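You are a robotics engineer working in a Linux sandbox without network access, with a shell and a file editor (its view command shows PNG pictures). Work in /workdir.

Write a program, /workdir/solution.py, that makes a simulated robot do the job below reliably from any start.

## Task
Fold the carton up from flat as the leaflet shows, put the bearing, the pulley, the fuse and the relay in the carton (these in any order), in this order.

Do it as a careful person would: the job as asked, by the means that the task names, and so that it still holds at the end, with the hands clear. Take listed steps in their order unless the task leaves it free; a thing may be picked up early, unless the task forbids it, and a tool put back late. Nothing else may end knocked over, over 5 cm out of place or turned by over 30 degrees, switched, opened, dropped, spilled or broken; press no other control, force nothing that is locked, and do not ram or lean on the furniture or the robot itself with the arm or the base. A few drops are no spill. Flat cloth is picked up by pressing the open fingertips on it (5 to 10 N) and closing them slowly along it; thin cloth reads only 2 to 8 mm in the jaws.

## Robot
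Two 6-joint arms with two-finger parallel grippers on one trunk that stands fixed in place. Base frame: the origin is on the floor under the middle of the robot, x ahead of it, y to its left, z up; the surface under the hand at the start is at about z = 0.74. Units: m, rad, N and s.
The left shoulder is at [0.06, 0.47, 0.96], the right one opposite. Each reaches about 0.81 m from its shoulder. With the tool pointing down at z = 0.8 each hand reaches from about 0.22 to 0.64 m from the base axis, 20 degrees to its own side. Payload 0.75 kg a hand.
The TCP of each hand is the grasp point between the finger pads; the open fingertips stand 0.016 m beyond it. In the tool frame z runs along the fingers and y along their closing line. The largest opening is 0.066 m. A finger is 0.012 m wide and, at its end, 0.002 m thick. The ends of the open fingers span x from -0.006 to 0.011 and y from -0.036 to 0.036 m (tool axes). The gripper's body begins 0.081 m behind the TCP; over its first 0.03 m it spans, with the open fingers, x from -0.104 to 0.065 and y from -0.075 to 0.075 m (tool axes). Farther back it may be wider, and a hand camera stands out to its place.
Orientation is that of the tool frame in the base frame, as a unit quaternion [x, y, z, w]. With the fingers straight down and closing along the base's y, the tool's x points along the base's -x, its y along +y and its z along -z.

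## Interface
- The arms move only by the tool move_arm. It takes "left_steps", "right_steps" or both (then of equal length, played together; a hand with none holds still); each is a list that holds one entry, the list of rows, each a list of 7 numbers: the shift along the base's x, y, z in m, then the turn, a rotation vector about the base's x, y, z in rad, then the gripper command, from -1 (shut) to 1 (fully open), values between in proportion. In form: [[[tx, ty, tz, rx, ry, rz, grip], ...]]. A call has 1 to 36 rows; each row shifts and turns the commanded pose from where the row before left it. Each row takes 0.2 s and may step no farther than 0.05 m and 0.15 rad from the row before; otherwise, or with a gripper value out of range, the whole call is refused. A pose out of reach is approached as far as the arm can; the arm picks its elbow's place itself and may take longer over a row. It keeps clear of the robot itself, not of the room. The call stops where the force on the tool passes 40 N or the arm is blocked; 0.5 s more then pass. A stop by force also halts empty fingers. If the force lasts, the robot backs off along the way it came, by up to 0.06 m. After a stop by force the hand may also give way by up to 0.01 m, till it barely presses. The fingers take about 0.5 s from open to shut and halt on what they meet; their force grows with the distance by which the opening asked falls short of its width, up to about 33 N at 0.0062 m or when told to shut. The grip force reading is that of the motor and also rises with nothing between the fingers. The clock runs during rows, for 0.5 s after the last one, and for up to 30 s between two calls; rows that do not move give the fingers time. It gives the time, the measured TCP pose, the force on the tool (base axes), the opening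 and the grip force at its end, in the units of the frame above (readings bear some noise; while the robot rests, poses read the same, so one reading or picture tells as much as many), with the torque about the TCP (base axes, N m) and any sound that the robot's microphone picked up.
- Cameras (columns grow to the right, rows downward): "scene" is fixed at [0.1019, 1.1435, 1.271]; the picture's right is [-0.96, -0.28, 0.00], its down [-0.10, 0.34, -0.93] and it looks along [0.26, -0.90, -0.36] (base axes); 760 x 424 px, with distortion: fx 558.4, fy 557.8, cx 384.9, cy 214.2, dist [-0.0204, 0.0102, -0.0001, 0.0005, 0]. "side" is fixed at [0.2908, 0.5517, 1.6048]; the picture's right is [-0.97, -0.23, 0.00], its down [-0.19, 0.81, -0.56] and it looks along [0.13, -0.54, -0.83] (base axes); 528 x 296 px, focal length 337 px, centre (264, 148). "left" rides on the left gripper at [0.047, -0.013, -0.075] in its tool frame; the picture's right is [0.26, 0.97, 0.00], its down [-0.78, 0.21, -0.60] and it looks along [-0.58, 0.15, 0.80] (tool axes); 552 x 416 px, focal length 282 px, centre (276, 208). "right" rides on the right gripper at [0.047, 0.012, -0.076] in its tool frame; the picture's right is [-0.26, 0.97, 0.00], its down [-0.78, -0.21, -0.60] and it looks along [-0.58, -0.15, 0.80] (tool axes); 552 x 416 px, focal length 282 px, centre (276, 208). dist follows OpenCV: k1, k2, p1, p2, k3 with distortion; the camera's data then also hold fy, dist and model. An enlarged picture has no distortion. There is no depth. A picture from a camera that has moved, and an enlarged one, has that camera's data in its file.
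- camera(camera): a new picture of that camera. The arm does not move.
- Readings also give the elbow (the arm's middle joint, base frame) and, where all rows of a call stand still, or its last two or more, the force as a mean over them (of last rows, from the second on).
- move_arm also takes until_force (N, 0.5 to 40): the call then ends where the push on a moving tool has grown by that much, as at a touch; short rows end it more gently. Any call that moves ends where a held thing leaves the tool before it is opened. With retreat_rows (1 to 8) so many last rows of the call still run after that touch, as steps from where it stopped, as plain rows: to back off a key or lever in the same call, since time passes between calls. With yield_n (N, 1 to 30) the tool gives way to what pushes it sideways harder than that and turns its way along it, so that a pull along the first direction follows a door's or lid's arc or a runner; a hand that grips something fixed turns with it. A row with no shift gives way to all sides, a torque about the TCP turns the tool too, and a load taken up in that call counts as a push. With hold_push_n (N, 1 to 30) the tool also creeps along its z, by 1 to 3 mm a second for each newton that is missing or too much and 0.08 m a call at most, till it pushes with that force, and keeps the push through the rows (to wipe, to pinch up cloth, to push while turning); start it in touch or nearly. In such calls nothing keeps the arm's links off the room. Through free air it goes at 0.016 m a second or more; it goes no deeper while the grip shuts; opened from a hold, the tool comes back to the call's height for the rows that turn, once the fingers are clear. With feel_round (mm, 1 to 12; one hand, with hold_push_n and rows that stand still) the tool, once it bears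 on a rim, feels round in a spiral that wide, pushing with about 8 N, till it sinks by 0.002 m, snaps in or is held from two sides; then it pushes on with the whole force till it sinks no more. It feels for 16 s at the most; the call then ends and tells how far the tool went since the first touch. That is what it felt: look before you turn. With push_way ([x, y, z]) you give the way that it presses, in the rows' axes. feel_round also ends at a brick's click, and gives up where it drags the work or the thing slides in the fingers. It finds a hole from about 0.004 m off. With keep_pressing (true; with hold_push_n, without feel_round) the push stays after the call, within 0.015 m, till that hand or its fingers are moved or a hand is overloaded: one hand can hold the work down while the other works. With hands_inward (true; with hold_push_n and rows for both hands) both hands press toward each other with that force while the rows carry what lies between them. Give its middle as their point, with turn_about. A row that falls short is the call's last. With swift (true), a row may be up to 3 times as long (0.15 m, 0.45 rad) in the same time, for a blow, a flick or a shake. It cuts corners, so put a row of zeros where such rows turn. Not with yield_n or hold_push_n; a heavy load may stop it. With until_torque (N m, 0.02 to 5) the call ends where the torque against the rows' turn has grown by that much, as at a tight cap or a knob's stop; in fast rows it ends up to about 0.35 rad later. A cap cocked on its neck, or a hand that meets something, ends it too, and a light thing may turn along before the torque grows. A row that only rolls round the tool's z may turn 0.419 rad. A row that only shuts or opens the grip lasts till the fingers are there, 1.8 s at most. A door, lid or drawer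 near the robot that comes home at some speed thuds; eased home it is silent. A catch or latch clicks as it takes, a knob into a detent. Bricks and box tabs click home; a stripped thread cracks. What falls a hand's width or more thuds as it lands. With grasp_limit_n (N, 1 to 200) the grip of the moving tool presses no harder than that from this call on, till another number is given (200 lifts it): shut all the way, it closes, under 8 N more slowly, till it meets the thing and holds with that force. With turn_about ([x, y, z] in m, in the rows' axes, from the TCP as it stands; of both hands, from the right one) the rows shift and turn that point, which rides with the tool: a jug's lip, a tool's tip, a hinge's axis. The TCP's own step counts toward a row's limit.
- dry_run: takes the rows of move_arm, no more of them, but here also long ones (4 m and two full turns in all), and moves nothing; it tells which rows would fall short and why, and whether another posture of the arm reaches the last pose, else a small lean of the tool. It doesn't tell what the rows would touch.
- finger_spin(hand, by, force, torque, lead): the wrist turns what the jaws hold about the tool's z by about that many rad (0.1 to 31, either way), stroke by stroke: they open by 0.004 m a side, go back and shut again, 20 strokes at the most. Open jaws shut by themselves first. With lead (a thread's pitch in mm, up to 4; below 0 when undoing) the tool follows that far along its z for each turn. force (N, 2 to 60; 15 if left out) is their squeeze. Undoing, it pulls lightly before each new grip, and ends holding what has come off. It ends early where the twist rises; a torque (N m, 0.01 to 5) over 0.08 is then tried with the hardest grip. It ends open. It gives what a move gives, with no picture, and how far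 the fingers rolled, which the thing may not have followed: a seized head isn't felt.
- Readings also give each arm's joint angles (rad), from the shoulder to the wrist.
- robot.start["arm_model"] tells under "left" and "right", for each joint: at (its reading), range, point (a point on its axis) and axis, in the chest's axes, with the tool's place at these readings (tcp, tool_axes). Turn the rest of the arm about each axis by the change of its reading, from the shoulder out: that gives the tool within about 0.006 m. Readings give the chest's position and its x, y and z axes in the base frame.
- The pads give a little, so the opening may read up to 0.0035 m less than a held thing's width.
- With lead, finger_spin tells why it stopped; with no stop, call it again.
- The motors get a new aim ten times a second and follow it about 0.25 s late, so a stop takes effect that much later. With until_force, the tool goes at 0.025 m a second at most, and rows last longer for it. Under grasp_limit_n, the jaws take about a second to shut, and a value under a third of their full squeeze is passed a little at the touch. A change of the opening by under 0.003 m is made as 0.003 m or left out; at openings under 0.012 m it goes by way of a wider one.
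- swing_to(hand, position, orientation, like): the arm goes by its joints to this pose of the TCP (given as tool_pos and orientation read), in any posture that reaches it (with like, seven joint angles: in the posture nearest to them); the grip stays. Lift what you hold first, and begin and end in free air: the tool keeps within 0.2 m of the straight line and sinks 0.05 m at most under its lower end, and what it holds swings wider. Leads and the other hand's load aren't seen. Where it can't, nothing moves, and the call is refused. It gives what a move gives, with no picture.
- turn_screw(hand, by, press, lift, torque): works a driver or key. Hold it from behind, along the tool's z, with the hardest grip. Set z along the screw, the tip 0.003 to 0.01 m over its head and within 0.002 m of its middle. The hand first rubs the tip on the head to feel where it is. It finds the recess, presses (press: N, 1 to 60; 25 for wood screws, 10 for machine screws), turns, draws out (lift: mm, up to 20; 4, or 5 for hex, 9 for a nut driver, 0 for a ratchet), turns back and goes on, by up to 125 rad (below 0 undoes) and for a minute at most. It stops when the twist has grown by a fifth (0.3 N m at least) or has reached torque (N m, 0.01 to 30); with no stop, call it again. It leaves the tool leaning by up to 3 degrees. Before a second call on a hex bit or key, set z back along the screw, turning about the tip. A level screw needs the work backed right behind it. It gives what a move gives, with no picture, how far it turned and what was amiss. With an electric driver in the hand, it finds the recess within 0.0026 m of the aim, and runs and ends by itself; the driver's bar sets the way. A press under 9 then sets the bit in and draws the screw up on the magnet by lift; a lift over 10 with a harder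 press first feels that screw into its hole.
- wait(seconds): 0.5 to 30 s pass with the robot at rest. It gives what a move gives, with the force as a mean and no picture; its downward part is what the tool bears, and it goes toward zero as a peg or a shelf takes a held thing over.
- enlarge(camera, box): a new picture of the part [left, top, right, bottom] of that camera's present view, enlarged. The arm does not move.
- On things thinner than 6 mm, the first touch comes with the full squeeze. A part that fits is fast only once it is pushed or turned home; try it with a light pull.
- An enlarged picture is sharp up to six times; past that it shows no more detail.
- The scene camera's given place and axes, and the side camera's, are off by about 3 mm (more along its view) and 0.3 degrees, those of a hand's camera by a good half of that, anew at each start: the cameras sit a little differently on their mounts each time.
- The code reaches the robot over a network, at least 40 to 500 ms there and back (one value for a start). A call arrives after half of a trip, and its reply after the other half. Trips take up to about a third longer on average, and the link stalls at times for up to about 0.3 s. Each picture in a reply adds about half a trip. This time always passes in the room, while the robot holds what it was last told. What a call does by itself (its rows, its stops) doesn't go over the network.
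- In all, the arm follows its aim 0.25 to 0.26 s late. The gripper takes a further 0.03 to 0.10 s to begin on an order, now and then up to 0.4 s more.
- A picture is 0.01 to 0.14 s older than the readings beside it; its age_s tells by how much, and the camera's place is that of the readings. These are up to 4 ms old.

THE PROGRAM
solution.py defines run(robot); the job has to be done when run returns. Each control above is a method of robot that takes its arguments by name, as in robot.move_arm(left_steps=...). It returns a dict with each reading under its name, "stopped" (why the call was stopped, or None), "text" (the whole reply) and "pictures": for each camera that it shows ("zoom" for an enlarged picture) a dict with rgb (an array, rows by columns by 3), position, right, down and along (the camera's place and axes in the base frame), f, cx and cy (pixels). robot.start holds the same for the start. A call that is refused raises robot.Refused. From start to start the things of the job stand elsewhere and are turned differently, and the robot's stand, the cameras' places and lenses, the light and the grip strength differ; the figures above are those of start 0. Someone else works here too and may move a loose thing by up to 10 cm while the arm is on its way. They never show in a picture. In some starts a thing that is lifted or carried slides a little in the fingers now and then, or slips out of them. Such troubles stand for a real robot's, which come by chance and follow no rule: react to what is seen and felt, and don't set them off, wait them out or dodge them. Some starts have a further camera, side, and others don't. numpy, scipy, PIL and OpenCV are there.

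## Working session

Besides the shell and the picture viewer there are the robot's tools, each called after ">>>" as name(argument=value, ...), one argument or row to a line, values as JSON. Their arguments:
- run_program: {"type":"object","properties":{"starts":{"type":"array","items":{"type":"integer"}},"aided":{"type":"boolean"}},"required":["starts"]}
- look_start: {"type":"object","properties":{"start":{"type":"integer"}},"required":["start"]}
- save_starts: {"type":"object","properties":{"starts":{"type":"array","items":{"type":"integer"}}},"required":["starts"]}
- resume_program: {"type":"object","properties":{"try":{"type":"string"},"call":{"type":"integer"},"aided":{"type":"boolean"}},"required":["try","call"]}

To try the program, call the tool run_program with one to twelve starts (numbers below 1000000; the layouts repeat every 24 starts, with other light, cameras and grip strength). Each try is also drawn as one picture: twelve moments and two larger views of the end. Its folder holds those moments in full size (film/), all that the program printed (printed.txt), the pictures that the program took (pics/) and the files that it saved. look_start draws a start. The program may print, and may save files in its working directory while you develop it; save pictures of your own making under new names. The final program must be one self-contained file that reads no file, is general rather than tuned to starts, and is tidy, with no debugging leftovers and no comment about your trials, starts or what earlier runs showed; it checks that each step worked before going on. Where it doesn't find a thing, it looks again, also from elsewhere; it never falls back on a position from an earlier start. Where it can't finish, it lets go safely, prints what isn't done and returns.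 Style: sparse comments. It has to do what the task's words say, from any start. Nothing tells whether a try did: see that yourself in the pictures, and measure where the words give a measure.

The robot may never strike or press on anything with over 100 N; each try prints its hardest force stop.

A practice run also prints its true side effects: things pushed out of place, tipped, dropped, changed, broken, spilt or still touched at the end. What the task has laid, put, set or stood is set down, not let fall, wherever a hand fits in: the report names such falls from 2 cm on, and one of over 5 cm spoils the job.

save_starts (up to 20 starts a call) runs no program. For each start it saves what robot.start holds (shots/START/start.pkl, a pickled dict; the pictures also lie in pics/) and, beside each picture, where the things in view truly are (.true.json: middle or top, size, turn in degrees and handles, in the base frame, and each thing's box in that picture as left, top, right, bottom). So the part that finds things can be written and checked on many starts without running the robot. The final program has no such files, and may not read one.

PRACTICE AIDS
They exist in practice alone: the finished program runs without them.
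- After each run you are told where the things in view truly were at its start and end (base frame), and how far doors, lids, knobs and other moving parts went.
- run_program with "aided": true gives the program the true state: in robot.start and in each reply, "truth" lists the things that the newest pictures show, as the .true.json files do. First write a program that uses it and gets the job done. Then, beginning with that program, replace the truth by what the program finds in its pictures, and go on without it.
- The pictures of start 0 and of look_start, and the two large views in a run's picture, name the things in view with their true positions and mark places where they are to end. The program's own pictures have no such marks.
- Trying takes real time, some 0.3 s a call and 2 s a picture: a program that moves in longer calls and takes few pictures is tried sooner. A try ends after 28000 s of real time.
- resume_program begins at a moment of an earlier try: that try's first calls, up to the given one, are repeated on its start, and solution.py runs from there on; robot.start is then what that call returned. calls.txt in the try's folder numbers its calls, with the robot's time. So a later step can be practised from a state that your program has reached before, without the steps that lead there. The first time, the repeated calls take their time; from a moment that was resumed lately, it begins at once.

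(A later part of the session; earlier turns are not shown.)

```bash
cd /workdir; cat src/e_fold.py; cat mk.sh; cat x5.py; wc -l src/*
```

```text
class Finger:
    """One fingertip, steered in mm and N along the carton's u (counted toward the hand's own end), its v, and up."""

    def __init__(self, folder, arm, axes, width=0, toward=None):
        self.folder, self.rig, self.carton, self.arm = folder, folder.rig, folder.carton, arm
        self.axes, self.width, self.ground = axes, width, folder.ground[arm]
        self.toward = None if toward is None else self.vector(*toward, 0)

    @property
    def height(self):
        return 1000 * (self.arm.tip(self.toward)[2] - TABLE - self.ground)

    def vector(self, u, v, up):
        return self.arm.side * u * self.carton.u + v * self.carton.v + up * Z

    def point(self, u, v, height):
        return self.carton.point(0, 0, self.ground) + self.vector(u, v, height) / 1000

    def pose(self, u, v, height, width=None, axes=None):
        self.width, self.axes = self.width if width is None else width, self.axes if axes is None else axes
        return tip_at(self.point(u, v, height), self.axes, self.width / 1000, self.toward)

    def reach(self, *points):
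        self.rig.travel({self.arm: [self.pose(*point) for point in points]})

    def go(self, *points, push=NONE, step=20, ease=0):
        """The holding hand meanwhile pushes back, and bears down less by `ease`."""
        self.arm.push, holder = self.vector(*push), self.rig.other(self.arm)
        if holder.holding:
            holder.push = -0.6 * self.arm.push * [1, 1, 0] + ease * Z
        self.rig.move({self.arm: [self.pose(*point) for point in points]}, step / 1000)

    def plant(self, u, v):
        """Stands the tip on the table."""
        self.reach((u, v, 10))
        self.rig.touch_down({self.arm: self.pose(u, v, 0)}, 15)
        self.arm.relax()
        self.ground = self.folder.ground[self.arm] = self.arm.tip(self.toward)[2] - TABLE


def polar(radius, degrees):
    return radius * np.array([cos(degrees), sin(degrees)])


class Folder:
    """Folds the carton. One hand holds it down while the other works."""

    def __init__(self, bench):
        self.bench, self.rig, self.carton = bench, bench.rig, bench.carton
        self.ground = dict.fromkeys(self.rig.arms, 0.002)

    @property
    def station(self):
        return max(0.39, self.bench.table_edge + 0.085)

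    def press(self, spots, lean):
        """Stands each hand's shut fingers on the card at (u, v), and presses."""
        fingers = {}
        for arm, spot in spots.items():
            for tilt in 0, -4, -8:
                fingers[arm] = Finger(self, arm, sidewise(arm, -Y, lean, tilt))
                if arm.stretch(*fingers[arm].pose(*spot, 0)[:2]) < 0.52:
                    break
        self.rig.travel({arm: [fingers[arm].pose(*spot, 14)] for arm, spot in spots.items()})
        self.rig.touch_down({arm: fingers[arm].pose(*spot, 4) for arm, spot in spots.items()}, 17)
        self.ground.update({arm: arm.tip()[2] - TABLE - THICK for arm in spots})

    def hold(self, arm, u, v, lean, *doubts):
        self.press({arm: (u, v)}, lean)
        self.bench.look([self.rig.other(arm)], *doubts)
        arm.holding = True

    def shift(self, x, slack=1):
        """Slides the carton by its flat ends to the middle of the table, square to the robot and this far from it."""
        rig, carton = self.rig, self.carton
        flat = [arm for arm in rig.arms if carton["outer", arm.side] < 15]
        for _ in range(4):
            self.bench.look(rig.arms)
            middle, goal, yaw = carton.point(0, 0, 0), np.array([x, 0, TABLE]), carton["yaw"]
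            if not flat or max(abs(middle[0] - x) / 0.008, abs(middle[1]) / 0.015, abs(yaw) / 4) < slack:
                return
            across = {arm: np.clip(1000 * (0.4 - carton.point(arm.side * 0.16, 0, 0)[0]), -45, 45) for arm in flat}
            self.press({arm: (160, across[arm]) if arm in flat else (47, 0) for arm in rig.arms}, 23)
            ways, shares = {}, np.linspace(0, 1, 2 + int(abs(yaw) / 5))[1:]
            for arm in rig.arms:
                (position, axes), spoke = arm.target(), arm.tip() - middle
                shifts = [t * (goal - middle) + turn(np.radians(-t * yaw) * Z) @ spoke - spoke for t in shares]
                ways[arm] = [(position + shift, axes, None) for shift in shifts]
                arm.push = 7 * unit(shifts[-1] - ([NONE] + shifts)[-2])
            rig.move(ways, 0.008)
            lags = {arm: (arm.target()[0] - arm.pose()[0]) * [1, 1, 0] for arm in rig.arms}
            rig.move({arm: [(arm.target()[0] + 1.4 * lag, None, None)] for arm, lag in lags.items()}, 0.004)
            carton.state.update(x=x, y=0, yaw=0)
        raise Setback("the carton does not slide into place")

    def repeat(self, action, arm, doubt, done, complaint):
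        """Acts and looks by turns till it is done."""
        for tries_left in 3, 2, 1, 0:
            self.bench.look([arm], doubt)
            if done():
                return
            if tries_left:
                action()
        raise Setback(complaint)

    def lift_ear(self, arm, sv):
        """Pushes on the edge of a flat ear, so that friction takes it up."""
        finger, v = Finger(self, arm, endwise(arm, self.carton.u, 14), 66, (1, 0)), sv * 100
        finger.plant(192, v)
        finger.go((186.5, v, 0), (186.5, v, 0), push=(-11, 0, -2))
        for angles in (3, 7, 12, 17, 22), (27, 32, 37, 42):
            finger.go(*[(114.7 + 71.5 * cos(a), v, 71.5 * sin(a)) for a in angles],
                      push=(-11 * cos(angles[1] + 2), 0, -11 * sin(angles[1] + 2)), step=7)
        finger.go((181, v, 55), (205, v, 40))

    def pull_wall(self, arm, sv):
        """Takes the lifted ear in the jaws and turns the wall up by it."""
        rig, v = self.rig, sv * 105
        finger = Finger(self, arm, endwise(arm, self.carton.u, 42), 66, (1, 0))
        finger.reach((205, v, 20))
        finger.go((200, v, 5), (166, v, 7))
        rig.move({arm: [(None, None, 0)] * 3})
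        if arm.opening < 0.0008:
            raise Setback("the ear is not in the jaws")
        rig.travel({rig.other(arm): [self.bench.look_pose(rig.other(arm))]})
        (position, axes), crease, most = arm.target(), finger.point(0, sv * 77, 1), 45 if sv < 0 else 60
        angles = *range(5, most + 1, 5), *np.linspace(most, 0.6 * (most - 14), 4)
        turns = [turn(np.radians(sv * angle) * self.carton.u) for angle in angles]
        rig.move({arm: [(crease + r @ (position - crease), r @ axes, None) for r in turns]})
        position, axes = arm.target()
        rig.move({arm: [(None, None, 0.05)] * 3 + [(position - 0.06 * axes[:, 2] + 0.02 * Z, None, None)]})

    def on_ear(self, sv, angle, along, up, off=0):
        """The point beside an ear at this angle, so far along it, up its wall and off its outer face."""
        wall, (out, inward) = self.carton["wall", sv], polar(along, angle) + polar(off, angle - 90)
        return 114.7 + out, sv * (77 + up * cos(wall) - inward * sin(wall)), up * sin(wall) + inward * cos(wall)

    def flatten_ear(self, arm, sv):
        finger = Finger(self, arm, sidewise(arm, self.carton.u, 15))
        finger.reach(self.on_ear(sv, 40, 56, 14))
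        finger.go(*[self.on_ear(sv, angle, 56, 14) for angle in (20, 10, 0, -3)], step=8)
        finger.go(self.on_ear(sv, 30, 56, 14))

    def overfold_wall(self, arm, sv, u):
        """Gets a finger under the wall and lays it nearly onto the base, as it springs halfway back."""
        start = self.carton["wall", sv]
        finger = Finger(self, arm, sidewise(arm, self.carton.u, 33, sv * 8), 66, (0, sv))

        def behind(angle):
            if angle <= 80:
                below = np.interp(angle, [min(start, 79), 80], [max(57 * sin(start) - 7, 8), 11])
                return (u, sv * (77 + 57 * cos(angle) + 1.5 * sin(angle) - 0.2 * below), 57 * sin(angle) - below + 3,
                        np.interp(angle, [min(start, 69), 70], [66, 45]))
            out, up = polar(np.interp(angle, [100, 108, 160], [46, 44, 48]), angle) + polar(2, angle - 90)
            tilt = sv * np.interp(angle, [80, 130], [8, 15])
            return u, sv * (77 + out), up + 4.5, 45, sidewise(arm, self.carton.u, 33, tilt)

        finger.reach((u, sv * (90 + 57 * cos(start)), behind(start)[2]))
        finger.go(behind(start))
        for angle in 30, 45, 60, 80, 100, 115, 130:
            if angle > start:
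                push = 0, -sv * (7 if angle <= 80 else 8 * sin(angle)), 4 * cos(angle)
                # Past upright, the bent ear props the base up under the holding hand until it slips.
                finger.go(behind(max(start, angle - 7)), behind(angle), push=push, step=6 if angle <= 100 else 2.5,
                          ease=4 * (angle == 130 and sv > 0))
                if angle > 50:
                    arm.strain()
        # From here on the ears are levered back, which takes much more force.
        for angle, force in (140, 10), (147, 17), (153, 19), (157, 20), (160, 20), (163, 20), (166, 20):
            finger.go(behind(angle), push=(3, -sv * 7 * sin(angle), -force), step=2)
            if angle > 155 and (finger.height < (20 if sv < 0 else 23) or norm(arm.force) > 32):
                break
        arm.relax()
        finger.go((u, sv * 45, 33), (u, sv * 70, 48), (u, sv * 100, 48))

    def raise_wall(self, sv):
        rig, look, carton, wall, ear = self.rig, self.bench.look, self.carton, ("wall", sv), ("ear", 1, sv)
        right, doubts = [rig.right], (between(wall, 0, 100), between(ear, -45, 45), between(("ear", -1, sv), -45, 10))
        look(rig.arms, *doubts)
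        self.shift(max(0.425, self.bench.table_edge + 0.112) if sv < 0 else 0.39)
        if carton[wall] < 9:
            if carton[ear] < 11:
                self.hold(rig.left, 135, sv * 100, 20)
                self.repeat(lambda: self.lift_ear(rig.right, sv), rig.right, between(ear, 0, 45),
                            lambda: carton[ear] >= 11, "the ear slips off the finger")
            self.pull_wall(rig.right, sv)
            look(rig.arms, between(wall, 0, 45), between(ear, 0, 45))
            if carton[wall] < 9:
                raise Setback("the wall did not come up with its ear")
        if carton[wall] < 35 and carton[ear] > 12:
            self.flatten_ear(rig.right, sv)
            look(right, between(wall, 0, 45), between(ear, 0, 45))
        arm, u, v = (rig.right, -40, 45) if sv < 0 else (rig.left, 80, -35)
        self.hold(rig.other(arm), 38 - u, v, 30)
        self.overfold_wall(arm, sv, u)
        carton.state.update({wall: 84, ear: -33, ("ear", -1, sv): -33})
        look(rig.arms, *doubts)
        if carton[wall] < 80:
            raise Setback("the wall sprang too far back")

    def fold_ear(self, arm, sv):
        rig, look, carton, wall, ear = self.rig, self.bench.look, self.carton, ("wall", sv), ("ear", arm.side, sv)
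        doubt = [{ear: angle} for angle in (-35, -10, 0, 80)]
        look(rig.arms, doubt)
        self.shift(self.station, 2)
        # The holding fingers also keep the wall from leaning in, or its ear would catch on the flat end.
        self.hold(rig.other(arm), 47, sv * 55, 23, between(wall, 70, 100))
        finger = Finger(self, arm, sidewise(arm, carton.u, 15))
        root = finger.point(115, sv * 77, 0)
        finger.reach(self.on_ear(sv, -57, 52, 33, 12))
        angles = *range(-42, 100, 20), *range(110, 171, 10), 130, 110, 90, 70
        finger.go(*[self.on_ear(sv, angle, 52, 33, 12) for angle in angles], step=15)
        carton.state[ear] = 80
        look(rig.arms, doubt)
        if norm(finger.point(115, sv * 77, 0) - root) > 0.008:
            raise Setback("the ear caught and dragged the carton along")
        if carton[ear] < 35:
            raise Setback("the ear still stands out")
        carton.state[ear] = 80

    def push_wall(self, arm, sv):
        """Pushes a standing wall past upright; the friction in its crease then keeps it some degrees farther in."""
        finger = Finger(self, arm, sidewise(arm, self.carton.u, 20))
        finger.reach((85, sv * 106, 43))
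        finger.go((85, sv * 75.5, 43), push=(0, -3 * sv, 0), step=8)
        finger.go((85, sv * 100, 43), step=10)

    def lift_flap(self, arm):
        """Pushes on the edge of a flat end, so that friction takes it up, and curls it."""
        finger = Finger(self, arm, endwise(arm, self.carton.u, 14), 66, (1, 0))
        start = max(self.carton["top", arm.side] + self.carton["inner", arm.side], 0)

        def edge(angle):
            outer = min(max(angle - start, 0) / 3, 6)
            out, up = polar(61, outer) + polar(np.interp(angle, [44, 60], [59, 54]), outer + angle)
            return 118 + out, 0, up

        finger.plant(244, 0)
        finger.go(*[edge(max(start - 5, 0))] * 2, push=(-10, 0, -2))
        for angles, force in ((2, 5, 8, 12, 16), 11.5), ((20, 24, 28), 13), ((33, 38, 44), 12):
            push = -force * cos(angles[1] + 3), 0, -force * sin(angles[1] + 3)
            finger.go(*[edge(max(start - 5, angle)) for angle in angles], push=push, step=5)
        finger.go(*map(edge, (50, 56, 64)), push=(-7, 0, -3), step=5)
        finger.go((226, 0, 56), (258, 0, 38))

    def raise_end(self, arm):
        """Reaches in under the curled end and stands its outer wall up, past the ears."""
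        finger = Finger(self, arm, endwise(arm, self.carton.u, 42), 66, (1, 0))

        def under(*angles):
            return [(118 + 51 * cos(angle), 0, 51 * sin(angle)) for angle in angles]

        finger.reach((254, 0, 18))
        finger.go((246, 0, 5), (200, 0, 5), (178, 0, 6), push=(-2, 0, 0), step=12)
        for angles in (12, 20, 30), (42, 55), (68, 80):
            finger.go(*under(*angles), push=(-5 * sin(angles[1]), 0, 4 * cos(angles[1])), step=8)
        finger.go(*under(60, 45, 30), (210, 0, 75))

    def roll_end(self, arm):
        """One finger rolls the end over; the other then backs it while the tabs are worked into their slots."""
        rig, u = self.rig, self.carton.u
        finger = Finger(self, arm, endwise(arm, u, 40), 66, (-1, 0))

        def rolled(angle, length, backing):
            inner = np.array([110.7, 57]) - polar(length, angle) + polar(1.5, angle + 90)
            out, down = 123 - inner[0], inner[1] - backing
            return inner[0], 0, inner[1], np.hypot(out, down), endwise(arm, u, np.degrees(np.arctan2(down, out)))

        def rock(leans, width, push=NONE):
            arm.push = push
            rig.move({arm: [tip_at(finger.point(110, 0, 16.5), endwise(arm, u, lean), width) for lean in leans]})

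        finger.reach((215, 0, 78))
        finger.go((180, 0, 78), (145, 0, 86), (100, 0, 86), push=(-2, 0, 0), step=12)
        finger.go(rolled(-38, 35, 42), rolled(-20, 34, 38), push=(-2, 0, -1), step=12)
        finger.go(rolled(-5, 34, 36), rolled(10, 34, 34), push=(0, 0, -4), step=12)
        finger.go(rolled(22, 37, 31), rolled(33, 42, 27), push=(0, 0, -5), step=12)
        finger.go(rolled(47, 46, 22), rolled(62, 47, 17), push=(0, 0, -2), step=12)
        for _ in range(4):
            rock((-3, 0, 3, 6, 8, 8), 0)
            if arm.opening < 0.0105:
                break
            rock((3, -3), arm.opening + 0.004)
        for lean in -4, -8, -12, -16, -20:
            heard = rig.clicks
            rock([lean], 0, -4 * Z)
            if heard >= 2:
                break
        rock([lean] * 3, 0.033)
        rock([0], 0.033)

    def seat_end(self, arm):
        """Presses on top of the rolled end, which takes the tabs all the way down."""
        finger = Finger(self, arm, sidewise(arm, self.carton.u, -3))
        finger.reach((113, 0, 74))
        self.rig.touch_down({arm: finger.pose(113, 0, 63)}, 24)
        arm.relax()
        finger.go((113, 0, 80))

    def close_end(self, arm):
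        rig, look, carton, shapes = self.rig, self.bench.look, self.carton, end_shapes(arm.side)
        outer, top, inner = shapes[0]

        def stands():
            look(rig.arms, shapes)
            return carton[outer] > (62 if rig.clicks >= 2 else 80)

        stood = stands()
        if not stood or rig.clicks < 2:
            self.shift(self.station, 2.5)
            self.hold(rig.other(arm), 47, 0, 23)
            self.repeat(lambda: self.lift_flap(arm), arm, shapes,
                        lambda: carton[outer] + carton[top] + carton[inner] > 11, "the end slips off the finger")
            self.repeat(lambda: self.raise_end(arm), arm, shapes, lambda: carton[outer] > 25, "the end wall stays down")
            if carton["outer", -arm.side] < 80:
                for sv in SIDES:
                    self.push_wall(arm, sv)
            self.roll_end(arm)
            if not stands():
                raise Setback("the end sprang open")
        carton.state.update(shapes[-1])
        self.seat_end(arm)
        if rig.clicks < 2 and not stood:
            raise Setback("the tabs did not click home")
        rig.clicks = 0

    def steps(self):
        arms, walls = self.rig.arms, {"front": -1, "back": 1}.items()
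        return ([(f"raise the {name} wall", self.raise_wall, sv) for name, sv in walls]
                + [(f"fold the {arm.name} {name} ear in", self.fold_ear, arm, sv) for arm in arms for name, sv in walls]
                + [(f"roll the {arm.name} end over", self.close_end, arm) for arm in arms])
#!/bin/bash
cd /workdir; cat src/[a-z]_*.py dev0.py $1 > solution.py; python3 -m py_compile solution.py
_steps=Folder.steps
Folder.steps=lambda s:_steps(s)[:2]
Packer.pack=lambda s,p:None
_run=run
def run(robot):
    VERBOSE[0]=2
    wrap(Bench,'find_blank',before=lambda *a:CALLS.__setitem__(0,CALLS[0]+1))
    try:
        bench=Bench(robot); do_job(bench,Packer(bench)); bench.withdraw()
    finally: save(robot)
  210 src/a_base.py
  365 src/b_vision.py
  147 src/c_robot.py
   84 src/d_bench.py
  333 src/e_fold.py
  200 src/f_parts.py
   27 src/g_run.py
 1366 total
```

```bash
cd /workdir; ./mk.sh x5.py; grep -n "ease=4" solution.py; ls runs | tail -8
```

```text
973:                          ease=4 * (angle == 130 and sv > 0))
071_start162
071_start163
071_start165
071_start167
072_start161
073_start161
074_start161
075_start161
```

>>> run_program(
  starts=[161,162,165,125,128],
  aided=true,
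)

```text
start 161: the program ran to its end; ended at 424 s after 237 calls; force stops 0; side effects: none; picture: runs/076_start161/film.png
truly, at the start (base frame, m): carton middle [0.406, 0.07, 0.741], turned 112.0 degrees; bearing middle [0.605, 0.306, 0.75], turned 21.0 degrees; carton inside top [0.402, 0.069, 0.743], turned 112.0 degrees; pulley middle [0.417, 0.356, 0.755], turned -20.0 degrees; fuse middle [0.333, -0.316, 0.754], turned -131.0 degrees; relay middle [0.449, -0.28, 0.756], turned -161.0 degrees; carton right front ear middle [0.446, 0.248, 0.741], turned to 0.0 degrees (shut 90.0, open 0.0); carton right wall top middle [0.338, 0.237, 0.741], turned to 0.0 degrees (shut 90.0, open 0.0); carton right outer wall middle [0.35, 0.207, 0.741], turned to 0.0 degrees (shut 90.0, open 0.0); carton right inner wall middle [0.326, 0.266, 0.741], turned to 0.0 degrees (shut 90.0, open 0.0); carton front wall middle [0.504, 0.11, 0.741], turned to 0.0 degrees (shut 90.0, open 0.0); carton right back ear middle [0.253, 0.17, 0.741], turned to 0.0 degrees (shut 90.0, open 0.0); carton left back ear middle [0.365, -0.108, 0.741], turned to 0.0 degrees (shut 90.0, open 0.0); carton back wall middle [0.308, 0.031, 0.741], turned to 0.0 degrees (shut 90.0, open 0.0); carton left outer wall middle [0.461, -0.067, 0.741], turned to 0.0 degrees (shut 90.0, open 0.0); carton left wall top middle [0.473, -0.097, 0.741], turned to 0.0 degrees (shut 90.0, open 0.0)
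truly, at the end (base frame, m): carton middle [0.386, -0.003, 0.741], turned 92.0 degrees; bearing middle [0.575, 0.422, 0.75], turned 26.0 degrees; carton inside top [0.382, -0.003, 0.743], turned 92.0 degrees; pulley middle [0.394, 0.426, 0.755], turned -21.0 degrees; fuse middle [0.324, -0.426, 0.754], turned -132.0 degrees; relay middle [0.442, -0.429, 0.756], turned -160.0 degrees; carton right inner wall middle [0.38, 0.208, 0.742], turned to -0.0 degrees (shut 90.0, open 0.0); carton left inner wall middle [0.392, -0.215, 0.742], turned to 1.2 degrees (shut 90.0, open 0.0); carton right wall top middle [0.381, 0.176, 0.742], turned to 0.8 degrees (shut 90.0, open 0.0); carton left wall top middle [0.391, -0.183, 0.742], turned to 0.1 degrees (shut 90.0, open 0.0); carton right outer wall middle [0.382, 0.144, 0.742], turned to 0.1 degrees (shut 90.0, open 0.0); carton left outer wall middle [0.39, -0.151, 0.742], turned to 0.0 degrees (shut 90.0, open 0.0); carton right front ear middle [0.478, 0.144, 0.768], turned to -31.8 degrees (shut 90.0, open 0.0); carton left back ear middle [0.292, -0.149, 0.768], turned to -36.2 degrees (shut 90.0, open 0.0); carton right back ear middle [0.284, 0.137, 0.768], turned to -36.2 degrees (shut 90.0, open 0.0); carton left front ear middle [0.487, -0.144, 0.768], turned to -33.7 degrees (shut 90.0, open 0.0)
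truly, parts that move: carton right front ear turns from 90 (shut) to 0 (open) degrees: 0 at the start, -67 to 0.8 on the way, -31.8 at the end; carton right wall top turns from 90 (shut) to 0 (open) degrees: 0 at the start, 0 to 1.1 on the way, 0.8 at the end; carton right outer wall turns from 90 (shut) to 0 (open) degrees: 0 at the start, -0.2 to 0.6 on the way, 0.1 at the end; carton right inner wall turns from 90 (shut) to 0 (open) degrees: 0 at the start, 0 to 0 on the way, -0 at the end; carton front wall turns from 90 (shut) to 0 (open) degrees: 0 at the start, 0 to 159.1 on the way, 87.2 at the end; carton right back ear turns from 90 (shut) to 0 (open) degrees: 0 at the start, -75.6 to 0.4 on the way, -36.2 at the end; carton left back ear turns from 90 (shut) to 0 (open) degrees: 0 at the start, -75.6 to 47.8 on the way, -36.2 at the end; carton back wall turns from 90 (shut) to 0 (open) degrees: 0 at the start, 0 to 160.5 on the way, 87.6 at the end

start 162: the program ran to its end; ended at 363 s after 245 calls; force stops 0; side effects: none; picture: runs/076_start162/film.png
truly, at the start (base frame, m): carton middle [0.452, 0.069, 0.741], turned -90.0 degrees; bearing middle [0.371, 0.34, 0.75], turned -65.0 degrees; carton inside top [0.456, 0.069, 0.743], turned -90.0 degrees; pulley middle [0.547, 0.337, 0.755], turned 0.0 degrees; fuse middle [0.352, -0.235, 0.754], turned -25.0 degrees; relay middle [0.453, -0.266, 0.756], turned 180.0 degrees; carton right inner wall middle [0.452, -0.143, 0.741], turned to 0.0 degrees (shut 90.0, open 0.0); carton right wall top middle [0.452, -0.111, 0.741], turned to 0.0 degrees (shut 90.0, open 0.0); carton right front ear middle [0.348, -0.08, 0.741], turned to 0.0 degrees (shut 90.0, open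 0.0); carton right outer wall middle [0.452, -0.079, 0.741], turned to 0.0 degrees (shut 90.0, open 0.0); carton left front ear middle [0.349, 0.219, 0.741], turned to 0.0 degrees (shut 90.0, open 0.0); carton left inner wall middle [0.453, 0.28, 0.741], turned to 0.0 degrees (shut 90.0, open 0.0); carton left wall top middle [0.453, 0.249, 0.741], turned to 0.0 degrees (shut 90.0, open 0.0); carton left outer wall middle [0.453, 0.216, 0.741], turned to 0.0 degrees (shut 90.0, open 0.0); carton right back ear middle [0.556, -0.081, 0.741], turned to 0.0 degrees (shut 90.0, open 0.0); carton left back ear middle [0.557, 0.218, 0.741], turned to 0.0 degrees (shut 90.0, open 0.0)
truly, at the end (base frame, m): carton middle [0.399, 0.004, 0.741], turned -90.0 degrees; bearing middle [0.365, 0.424, 0.75], turned -67.0 degrees; carton inside top [0.403, 0.004, 0.743], turned -90.0 degrees; pulley middle [0.541, 0.424, 0.755], turned 0.0 degrees; fuse middle [0.336, -0.465, 0.754], turned -24.0 degrees; relay middle [0.446, -0.426, 0.756], turned -178.0 degrees; carton left inner wall middle [0.398, 0.215, 0.742], turned to -0.0 degrees (shut 90.0, open 0.0); carton right inner wall middle [0.4, -0.208, 0.742], turned to 1.2 degrees (shut 90.0, open 0.0); carton left wall top middle [0.398, 0.183, 0.742], turned to 0.7 degrees (shut 90.0, open 0.0); carton right wall top middle [0.4, -0.176, 0.742], turned to 0.1 degrees (shut 90.0, open 0.0); carton left outer wall middle [0.398, 0.151, 0.742], turned to 0.1 degrees (shut 90.0, open 0.0); carton right outer wall middle [0.4, -0.144, 0.742], turned to 0.0 degrees (shut 90.0, open 0.0); carton left back ear middle [0.494, 0.149, 0.768], turned to -30.9 degrees (shut 90.0, open 0.0); carton left front ear middle [0.299, 0.146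, 0.767], turned to -35.2 degrees (shut 90.0, open 0.0); carton right back ear middle [0.497, -0.14, 0.768], turned to -32.8 degrees (shut 90.0, open 0.0); carton right front ear middle [0.301, -0.14, 0.767], turned to -35.2 degrees (shut 90.0, open 0.0)
truly, parts that move: carton right inner wall turns from 90 (shut) to 0 (open) degrees: 0 at the start, 0 to 1.2 on the way, 1.2 at the end; carton right wall top turns from 90 (shut) to 0 (open) degrees: 0 at the start, 0 to 1 on the way, 0.1 at the end; carton right front ear turns from 90 (shut) to 0 (open) degrees: 0 at the start, -75.2 to 47.4 on the way, -35.2 at the end; carton right outer wall turns from 90 (shut) to 0 (open) degrees: 0 at the start, -2.6 to 0.1 on the way, 0 at the end; carton left front ear turns from 90 (shut) to 0 (open) degrees: 0 at the start, -75.2 to 0 on the way, -35.2 at the end; carton left inner wall turns from 90 (shut) to 0 (open) degrees: 0 at the start, 0 to 0 on the way, -0 at the end; carton left wall top turns from 90 (shut) to 0 (open) degrees: 0 at the start, 0 to 1.2 on the way, 0.7 at the end; carton left outer wall turns from 90 (shut) to 0 (open) degrees: 0 at the start, -0.2 to 0.7 on the way, 0.1 at the end

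start 165: the program ran to its end; ended at 369 s after 199 calls; force stops 0; side effects: none; picture: runs/076_start165/film.png
truly, at the start (base frame, m): carton middle [0.356, 0.002, 0.741], turned 58.0 degrees; bearing middle [0.26, 0.397, 0.75], turned 109.0 degrees; carton inside top [0.353, 0.004, 0.743], turned 58.0 degrees; pulley middle [0.345, 0.313, 0.755], turned -39.0 degrees; fuse middle [0.264, -0.28, 0.754], turned -62.0 degrees; relay middle [0.624, -0.345, 0.756], turned -46.0 degrees; carton left front ear middle [0.365, -0.18, 0.741], turned to 0.0 degrees (shut 90.0, open 0.0); carton left outer wall middle [0.278, -0.123, 0.741], turned to 0.0 degrees (shut 90.0, open 0.0); carton front wall middle [0.446, -0.054, 0.741], turned to 0.0 degrees (shut 90.0, open 0.0); carton left wall top middle [0.261, -0.15, 0.741], turned to 0.0 degrees (shut 90.0, open 0.0); carton left inner wall middle [0.244, -0.177, 0.741], turned to 0.0 degrees (shut 90.0, open 0.0); carton right back ear middle [0.348, 0.184, 0.741], turned to 0.0 degrees (shut 90.0, open 0.0); carton back wall middle [0.267, 0.058, 0.741], turned to 0.0 degrees (shut 90.0, open 0.0); carton right outer wall middle [0.435, 0.127, 0.741], turned to 0.0 degrees (shut 90.0, open 0.0); carton right wall top middle [0.452, 0.154, 0.741], turned to 0.0 degrees (shut 90.0, open 0.0); carton left back ear middle [0.188, -0.069, 0.741], turned to 0.0 degrees (shut 90.0, open 0.0)
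truly, at the end (base frame, m): carton middle [0.399, 0.004, 0.741], turned 91.0 degrees; bearing middle [0.26, 0.397, 0.75], turned 109.0 degrees; carton inside top [0.395, 0.004, 0.743], turned 91.0 degrees; pulley middle [0.37, 0.426, 0.755], turned -40.0 degrees; fuse middle [0.307, -0.425, 0.754], turned -62.0 degrees; relay middle [0.624, -0.345, 0.756], turned -46.0 degrees; carton right inner wall middle [0.397, 0.216, 0.742], turned to -0.0 degrees (shut 90.0, open 0.0); carton left inner wall middle [0.401, -0.208, 0.742], turned to 1.2 degrees (shut 90.0, open 0.0); carton right wall top middle [0.398, 0.184, 0.742], turned to 0.9 degrees (shut 90.0, open 0.0); carton left wall top middle [0.401, -0.176, 0.742], turned to 0.1 degrees (shut 90.0, open 0.0); carton right outer wall middle [0.398, 0.151, 0.742], turned to 0.1 degrees (shut 90.0, open 0.0); carton left outer wall middle [0.401, -0.144, 0.742], turned to 0.0 degrees (shut 90.0, open 0.0); carton right front ear middle [0.494, 0.149, 0.769], turned to -32.2 degrees (shut 90.0, open 0.0); carton left back ear middle [0.303, -0.14, 0.768], turned to -35.5 degrees (shut 90.0, open 0.0); carton right back ear middle [0.3, 0.146, 0.768], turned to -35.4 degrees (shut 90.0, open 0.0); carton left front ear middle [0.497, -0.139, 0.769], turned to -34.5 degrees (shut 90.0, open 0.0)
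truly, parts that move: carton left front ear turns from 90 (shut) to 0 (open) degrees: 0 at the start, -71.8 to 46.8 on the way, -34.5 at the end; carton left outer wall turns from 90 (shut) to 0 (open) degrees: 0 at the start, -2.7 to 0.6 on the way, 0 at the end; carton front wall turns from 90 (shut) to 0 (open) degrees: 0 at the start, 0 to 159.2 on the way, 88.6 at the end; carton left wall top turns from 90 (shut) to 0 (open) degrees: 0 at the start, 0 to 0.9 on the way, 0.1 at the end; carton left inner wall turns from 90 (shut) to 0 (open) degrees: 0 at the start, 0 to 1.2 on the way, 1.2 at the end; carton right back ear turns from 90 (shut) to 0 (open) degrees: 0 at the start, -73.7 to 0.1 on the way, -35.4 at the end; carton back wall turns from 90 (shut) to 0 (open) degrees: 0 at the start, 0 to 159.9 on the way, 87.5 at the end; carton right outer wall turns from 90 (shut) to 0 (open) degrees: 0 at the start, -0.2 to 0.6 on the way, 0.1 at the end

start 125: the program ran to its end; ended at 324 s after 179 calls; force stops 0; side effects: none; picture: runs/076_start125/film.png
truly, at the start (base frame, m): carton middle [0.46, 0.031, 0.741], turned -97.0 degrees; bearing middle [0.559, 0.384, 0.75], turned 68.0 degrees; carton inside top [0.464, 0.03, 0.743], turned -97.0 degrees; pulley middle [0.34, 0.299, 0.755], turned -3.0 degrees; fuse middle [0.496, -0.313, 0.754], turned -29.0 degrees; relay middle [0.734, -0.326, 0.756], turned 86.0 degrees; carton left front ear middle [0.376, 0.193, 0.741], turned to 0.0 degrees (shut 90.0, open 0.0); carton left outer wall middle [0.479, 0.177, 0.741], turned to 0.0 degrees (shut 90.0, open 0.0); carton left wall top middle [0.483, 0.209, 0.741], turned to 0.0 degrees (shut 90.0, open 0.0); carton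 front wall middle [0.355, 0.045, 0.741], turned to 0.0 degrees (shut 90.0, open 0.0); carton left inner wall middle [0.487, 0.241, 0.741], turned to 0.0 degrees (shut 90.0, open 0.0); carton right front ear middle [0.337, -0.104, 0.741], turned to 0.0 degrees (shut 90.0, open 0.0); carton left back ear middle [0.583, 0.166, 0.741], turned to 0.0 degrees (shut 90.0, open 0.0); carton right wall top middle [0.436, -0.147, 0.741], turned to 0.0 degrees (shut 90.0, open 0.0); carton right inner wall middle [0.432, -0.179, 0.741], turned to 0.0 degrees (shut 90.0, open 0.0); carton right outer wall middle [0.441, -0.115, 0.741], turned to 0.0 degrees (shut 90.0, open 0.0)
truly, at the end (base frame, m): carton middle [0.39, -0.008, 0.742], turned -91.0 degrees; bearing middle [0.559, 0.384, 0.75], turned 68.0 degrees; carton inside top [0.394, -0.008, 0.743], turned -91.0 degrees; pulley middle [0.344, 0.381, 0.755], turned -2.0 degrees; fuse middle [0.491, -0.433, 0.754], turned -30.0 degrees; relay middle [0.734, -0.326, 0.756], turned 86.0 degrees; carton right inner wall middle [0.388, -0.22, 0.742], turned to 1.3 degrees (shut 90.0, open 0.0); carton left inner wall middle [0.392, 0.203, 0.742], turned to -0.0 degrees (shut 90.0, open 0.0); carton right wall top middle [0.388, -0.188, 0.742], turned to 0.1 degrees (shut 90.0, open 0.0); carton left wall top middle [0.392, 0.172, 0.742], turned to 0.7 degrees (shut 90.0, open 0.0); carton right outer wall middle [0.388, -0.156, 0.742], turned to -0.0 degrees (shut 90.0, open 0.0); carton left outer wall middle [0.391, 0.139, 0.742], turned to 0.2 degrees (shut 90.0, open 0.0); carton left back ear middle [0.486, 0.136, 0.769], turned to -30.1 degrees (shut 90.0, open 0.0); carton right front ear middle [0.29, -0.15, 0.768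], turned to -36.0 degrees (shut 90.0, open 0.0); carton right back ear middle [0.485, -0.153, 0.768], turned to -32.5 degrees (shut 90.0, open 0.0); carton left front ear middle [0.293, 0.136, 0.768], turned to -36.0 degrees (shut 90.0, open 0.0)
truly, parts that move: carton left front ear turns from 90 (shut) to 0 (open) degrees: 0 at the start, -75.8 to 0.1 on the way, -36 at the end; carton left outer wall turns from 90 (shut) to 0 (open) degrees: 0 at the start, -0.2 to 0.7 on the way, 0.2 at the end; carton left wall top turns from 90 (shut) to 0 (open) degrees: 0 at the start, 0 to 1.1 on the way, 0.7 at the end; carton front wall turns from 90 (shut) to 0 (open) degrees: 0 at the start, 0 to 160.5 on the way, 86.8 at the end; carton left inner wall turns from 90 (shut) to 0 (open) degrees: 0 at the start, 0 to 0 on the way, -0 at the end; carton right front ear turns from 90 (shut) to 0 (open) degrees: 0 at the start, -75.8 to 47.5 on the way, -36 at the end; carton left back ear turns from 90 (shut) to 0 (open) degrees: 0 at the start, -63.9 to 0.8 on the way, -30.1 at the end; carton right wall top turns from 90 (shut) to 0 (open) degrees: 0 at the start, 0 to 1.1 on the way, 0.1 at the end
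Trying to move the pulley aside: the jaws missed the pulley.

start 128: the program ran to its end; ended at 310 s after 197 calls; force stops 0; side effects: none; picture: runs/076_start128/film.png
truly, at the start (base frame, m): carton middle [0.444, 0.073, 0.741], turned 90.0 degrees; bearing middle [0.476, 0.395, 0.75], turned 97.0 degrees; carton inside top [0.44, 0.073, 0.743], turned 90.0 degrees; pulley middle [0.643, 0.161, 0.755], turned -118.0 degrees; fuse middle [0.393, -0.399, 0.754], turned -10.0 degrees; relay middle [0.546, -0.268, 0.756], turned -18.0 degrees; carton back wall middle [0.338, 0.072, 0.741], turned to 0.0 degrees (shut 90.0, open 0.0); carton right back ear middle [0.339, 0.222, 0.741], turned to 0.0 degrees (shut 90.0, open 0.0); carton left back ear middle [0.341, -0.077, 0.741], turned to 0.0 degrees (shut 90.0, open 0.0); carton right outer wall middle [0.443, 0.221, 0.741], turned to 0.0 degrees (shut 90.0, open 0.0); carton left inner wall middle [0.446, -0.138, 0.741], turned to 0.0 degrees (shut 90.0, open 0.0); carton left wall top middle [0.445, -0.107, 0.741], turned to 0.0 degrees (shut 90.0, open 0.0); carton right wall top middle [0.443, 0.253, 0.741], turned to 0.0 degrees (shut 90.0, open 0.0); carton left outer wall middle [0.445, -0.074, 0.741], turned to 0.0 degrees (shut 90.0, open 0.0); carton right inner wall middle [0.442, 0.285, 0.741], turned to 0.0 degrees (shut 90.0, open 0.0); carton front wall middle [0.55, 0.074, 0.741], turned to 0.0 degrees (shut 90.0, open 0.0)
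truly, at the end (base frame, m): carton middle [0.402, 0.002, 0.741], turned 91.0 degrees; bearing middle [0.476, 0.395, 0.75], turned 97.0 degrees; carton inside top [0.398, 0.002, 0.743], turned 91.0 degrees; pulley middle [0.643, 0.161, 0.755], turned -118.0 degrees; fuse middle [0.393, -0.399, 0.754], turned -10.0 degrees; relay middle [0.544, -0.426, 0.756], turned -18.0 degrees; carton right inner wall middle [0.398, 0.214, 0.742], turned to -0.0 degrees (shut 90.0, open 0.0); carton left inner wall middle [0.406, -0.209, 0.742], turned to 1.2 degrees (shut 90.0, open 0.0); carton right wall top middle [0.398, 0.182, 0.742], turned to 0.5 degrees (shut 90.0, open 0.0); carton left wall top middle [0.406, -0.178, 0.742], turned to 0.0 degrees (shut 90.0, open 0.0); carton right outer wall middle [0.399, 0.15, 0.742], turned to 0.1 degrees (shut 90.0, open 0.0); carton left outer wall middle [0.405, -0.145, 0.742], turned to 0.0 degrees (shut 90.0, open 0.0); carton right front ear middle [0.495, 0.149, 0.768], turned to -31.0 degrees (shut 90.0, open 0.0); carton left back ear middle [0.307, -0.143, 0.768], turned to -34.5 degrees (shut 90.0, open 0.0); carton right back ear middle [0.301, 0.144, 0.768], turned to -34.4 degrees (shut 90.0, open 0.0); carton left front ear middle [0.502, -0.14, 0.768], turned to -33.0 degrees (shut 90.0, open 0.0)
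truly, parts that move: carton back wall turns from 90 (shut) to 0 (open) degrees: 0 at the start, 0 to 159.9 on the way, 85.7 at the end; carton right back ear turns from 90 (shut) to 0 (open) degrees: 0 at the start, -73.7 to 0.1 on the way, -34.4 at the end; carton left back ear turns from 90 (shut) to 0 (open) degrees: 0 at the start, -73.7 to 48.1 on the way, -34.5 at the end; carton right outer wall turns from 90 (shut) to 0 (open) degrees: 0 at the start, -0.1 to 0.7 on the way, 0.1 at the end; carton left inner wall turns from 90 (shut) to 0 (open) degrees: 0 at the start, 0 to 1.2 on the way, 1.2 at the end; carton left wall top turns from 90 (shut) to 0 (open) degrees: 0 at the start, 0 to 1 on the way, 0 at the end; carton right wall top turns from 90 (shut) to 0 (open) degrees: 0 at the start, 0 to 0.9 on the way, 0.5 at the end; carton left outer wall turns from 90 (shut) to 0 (open) degrees: 0 at the start, -2.6 to 0.1 on the way, 0 at the end
```

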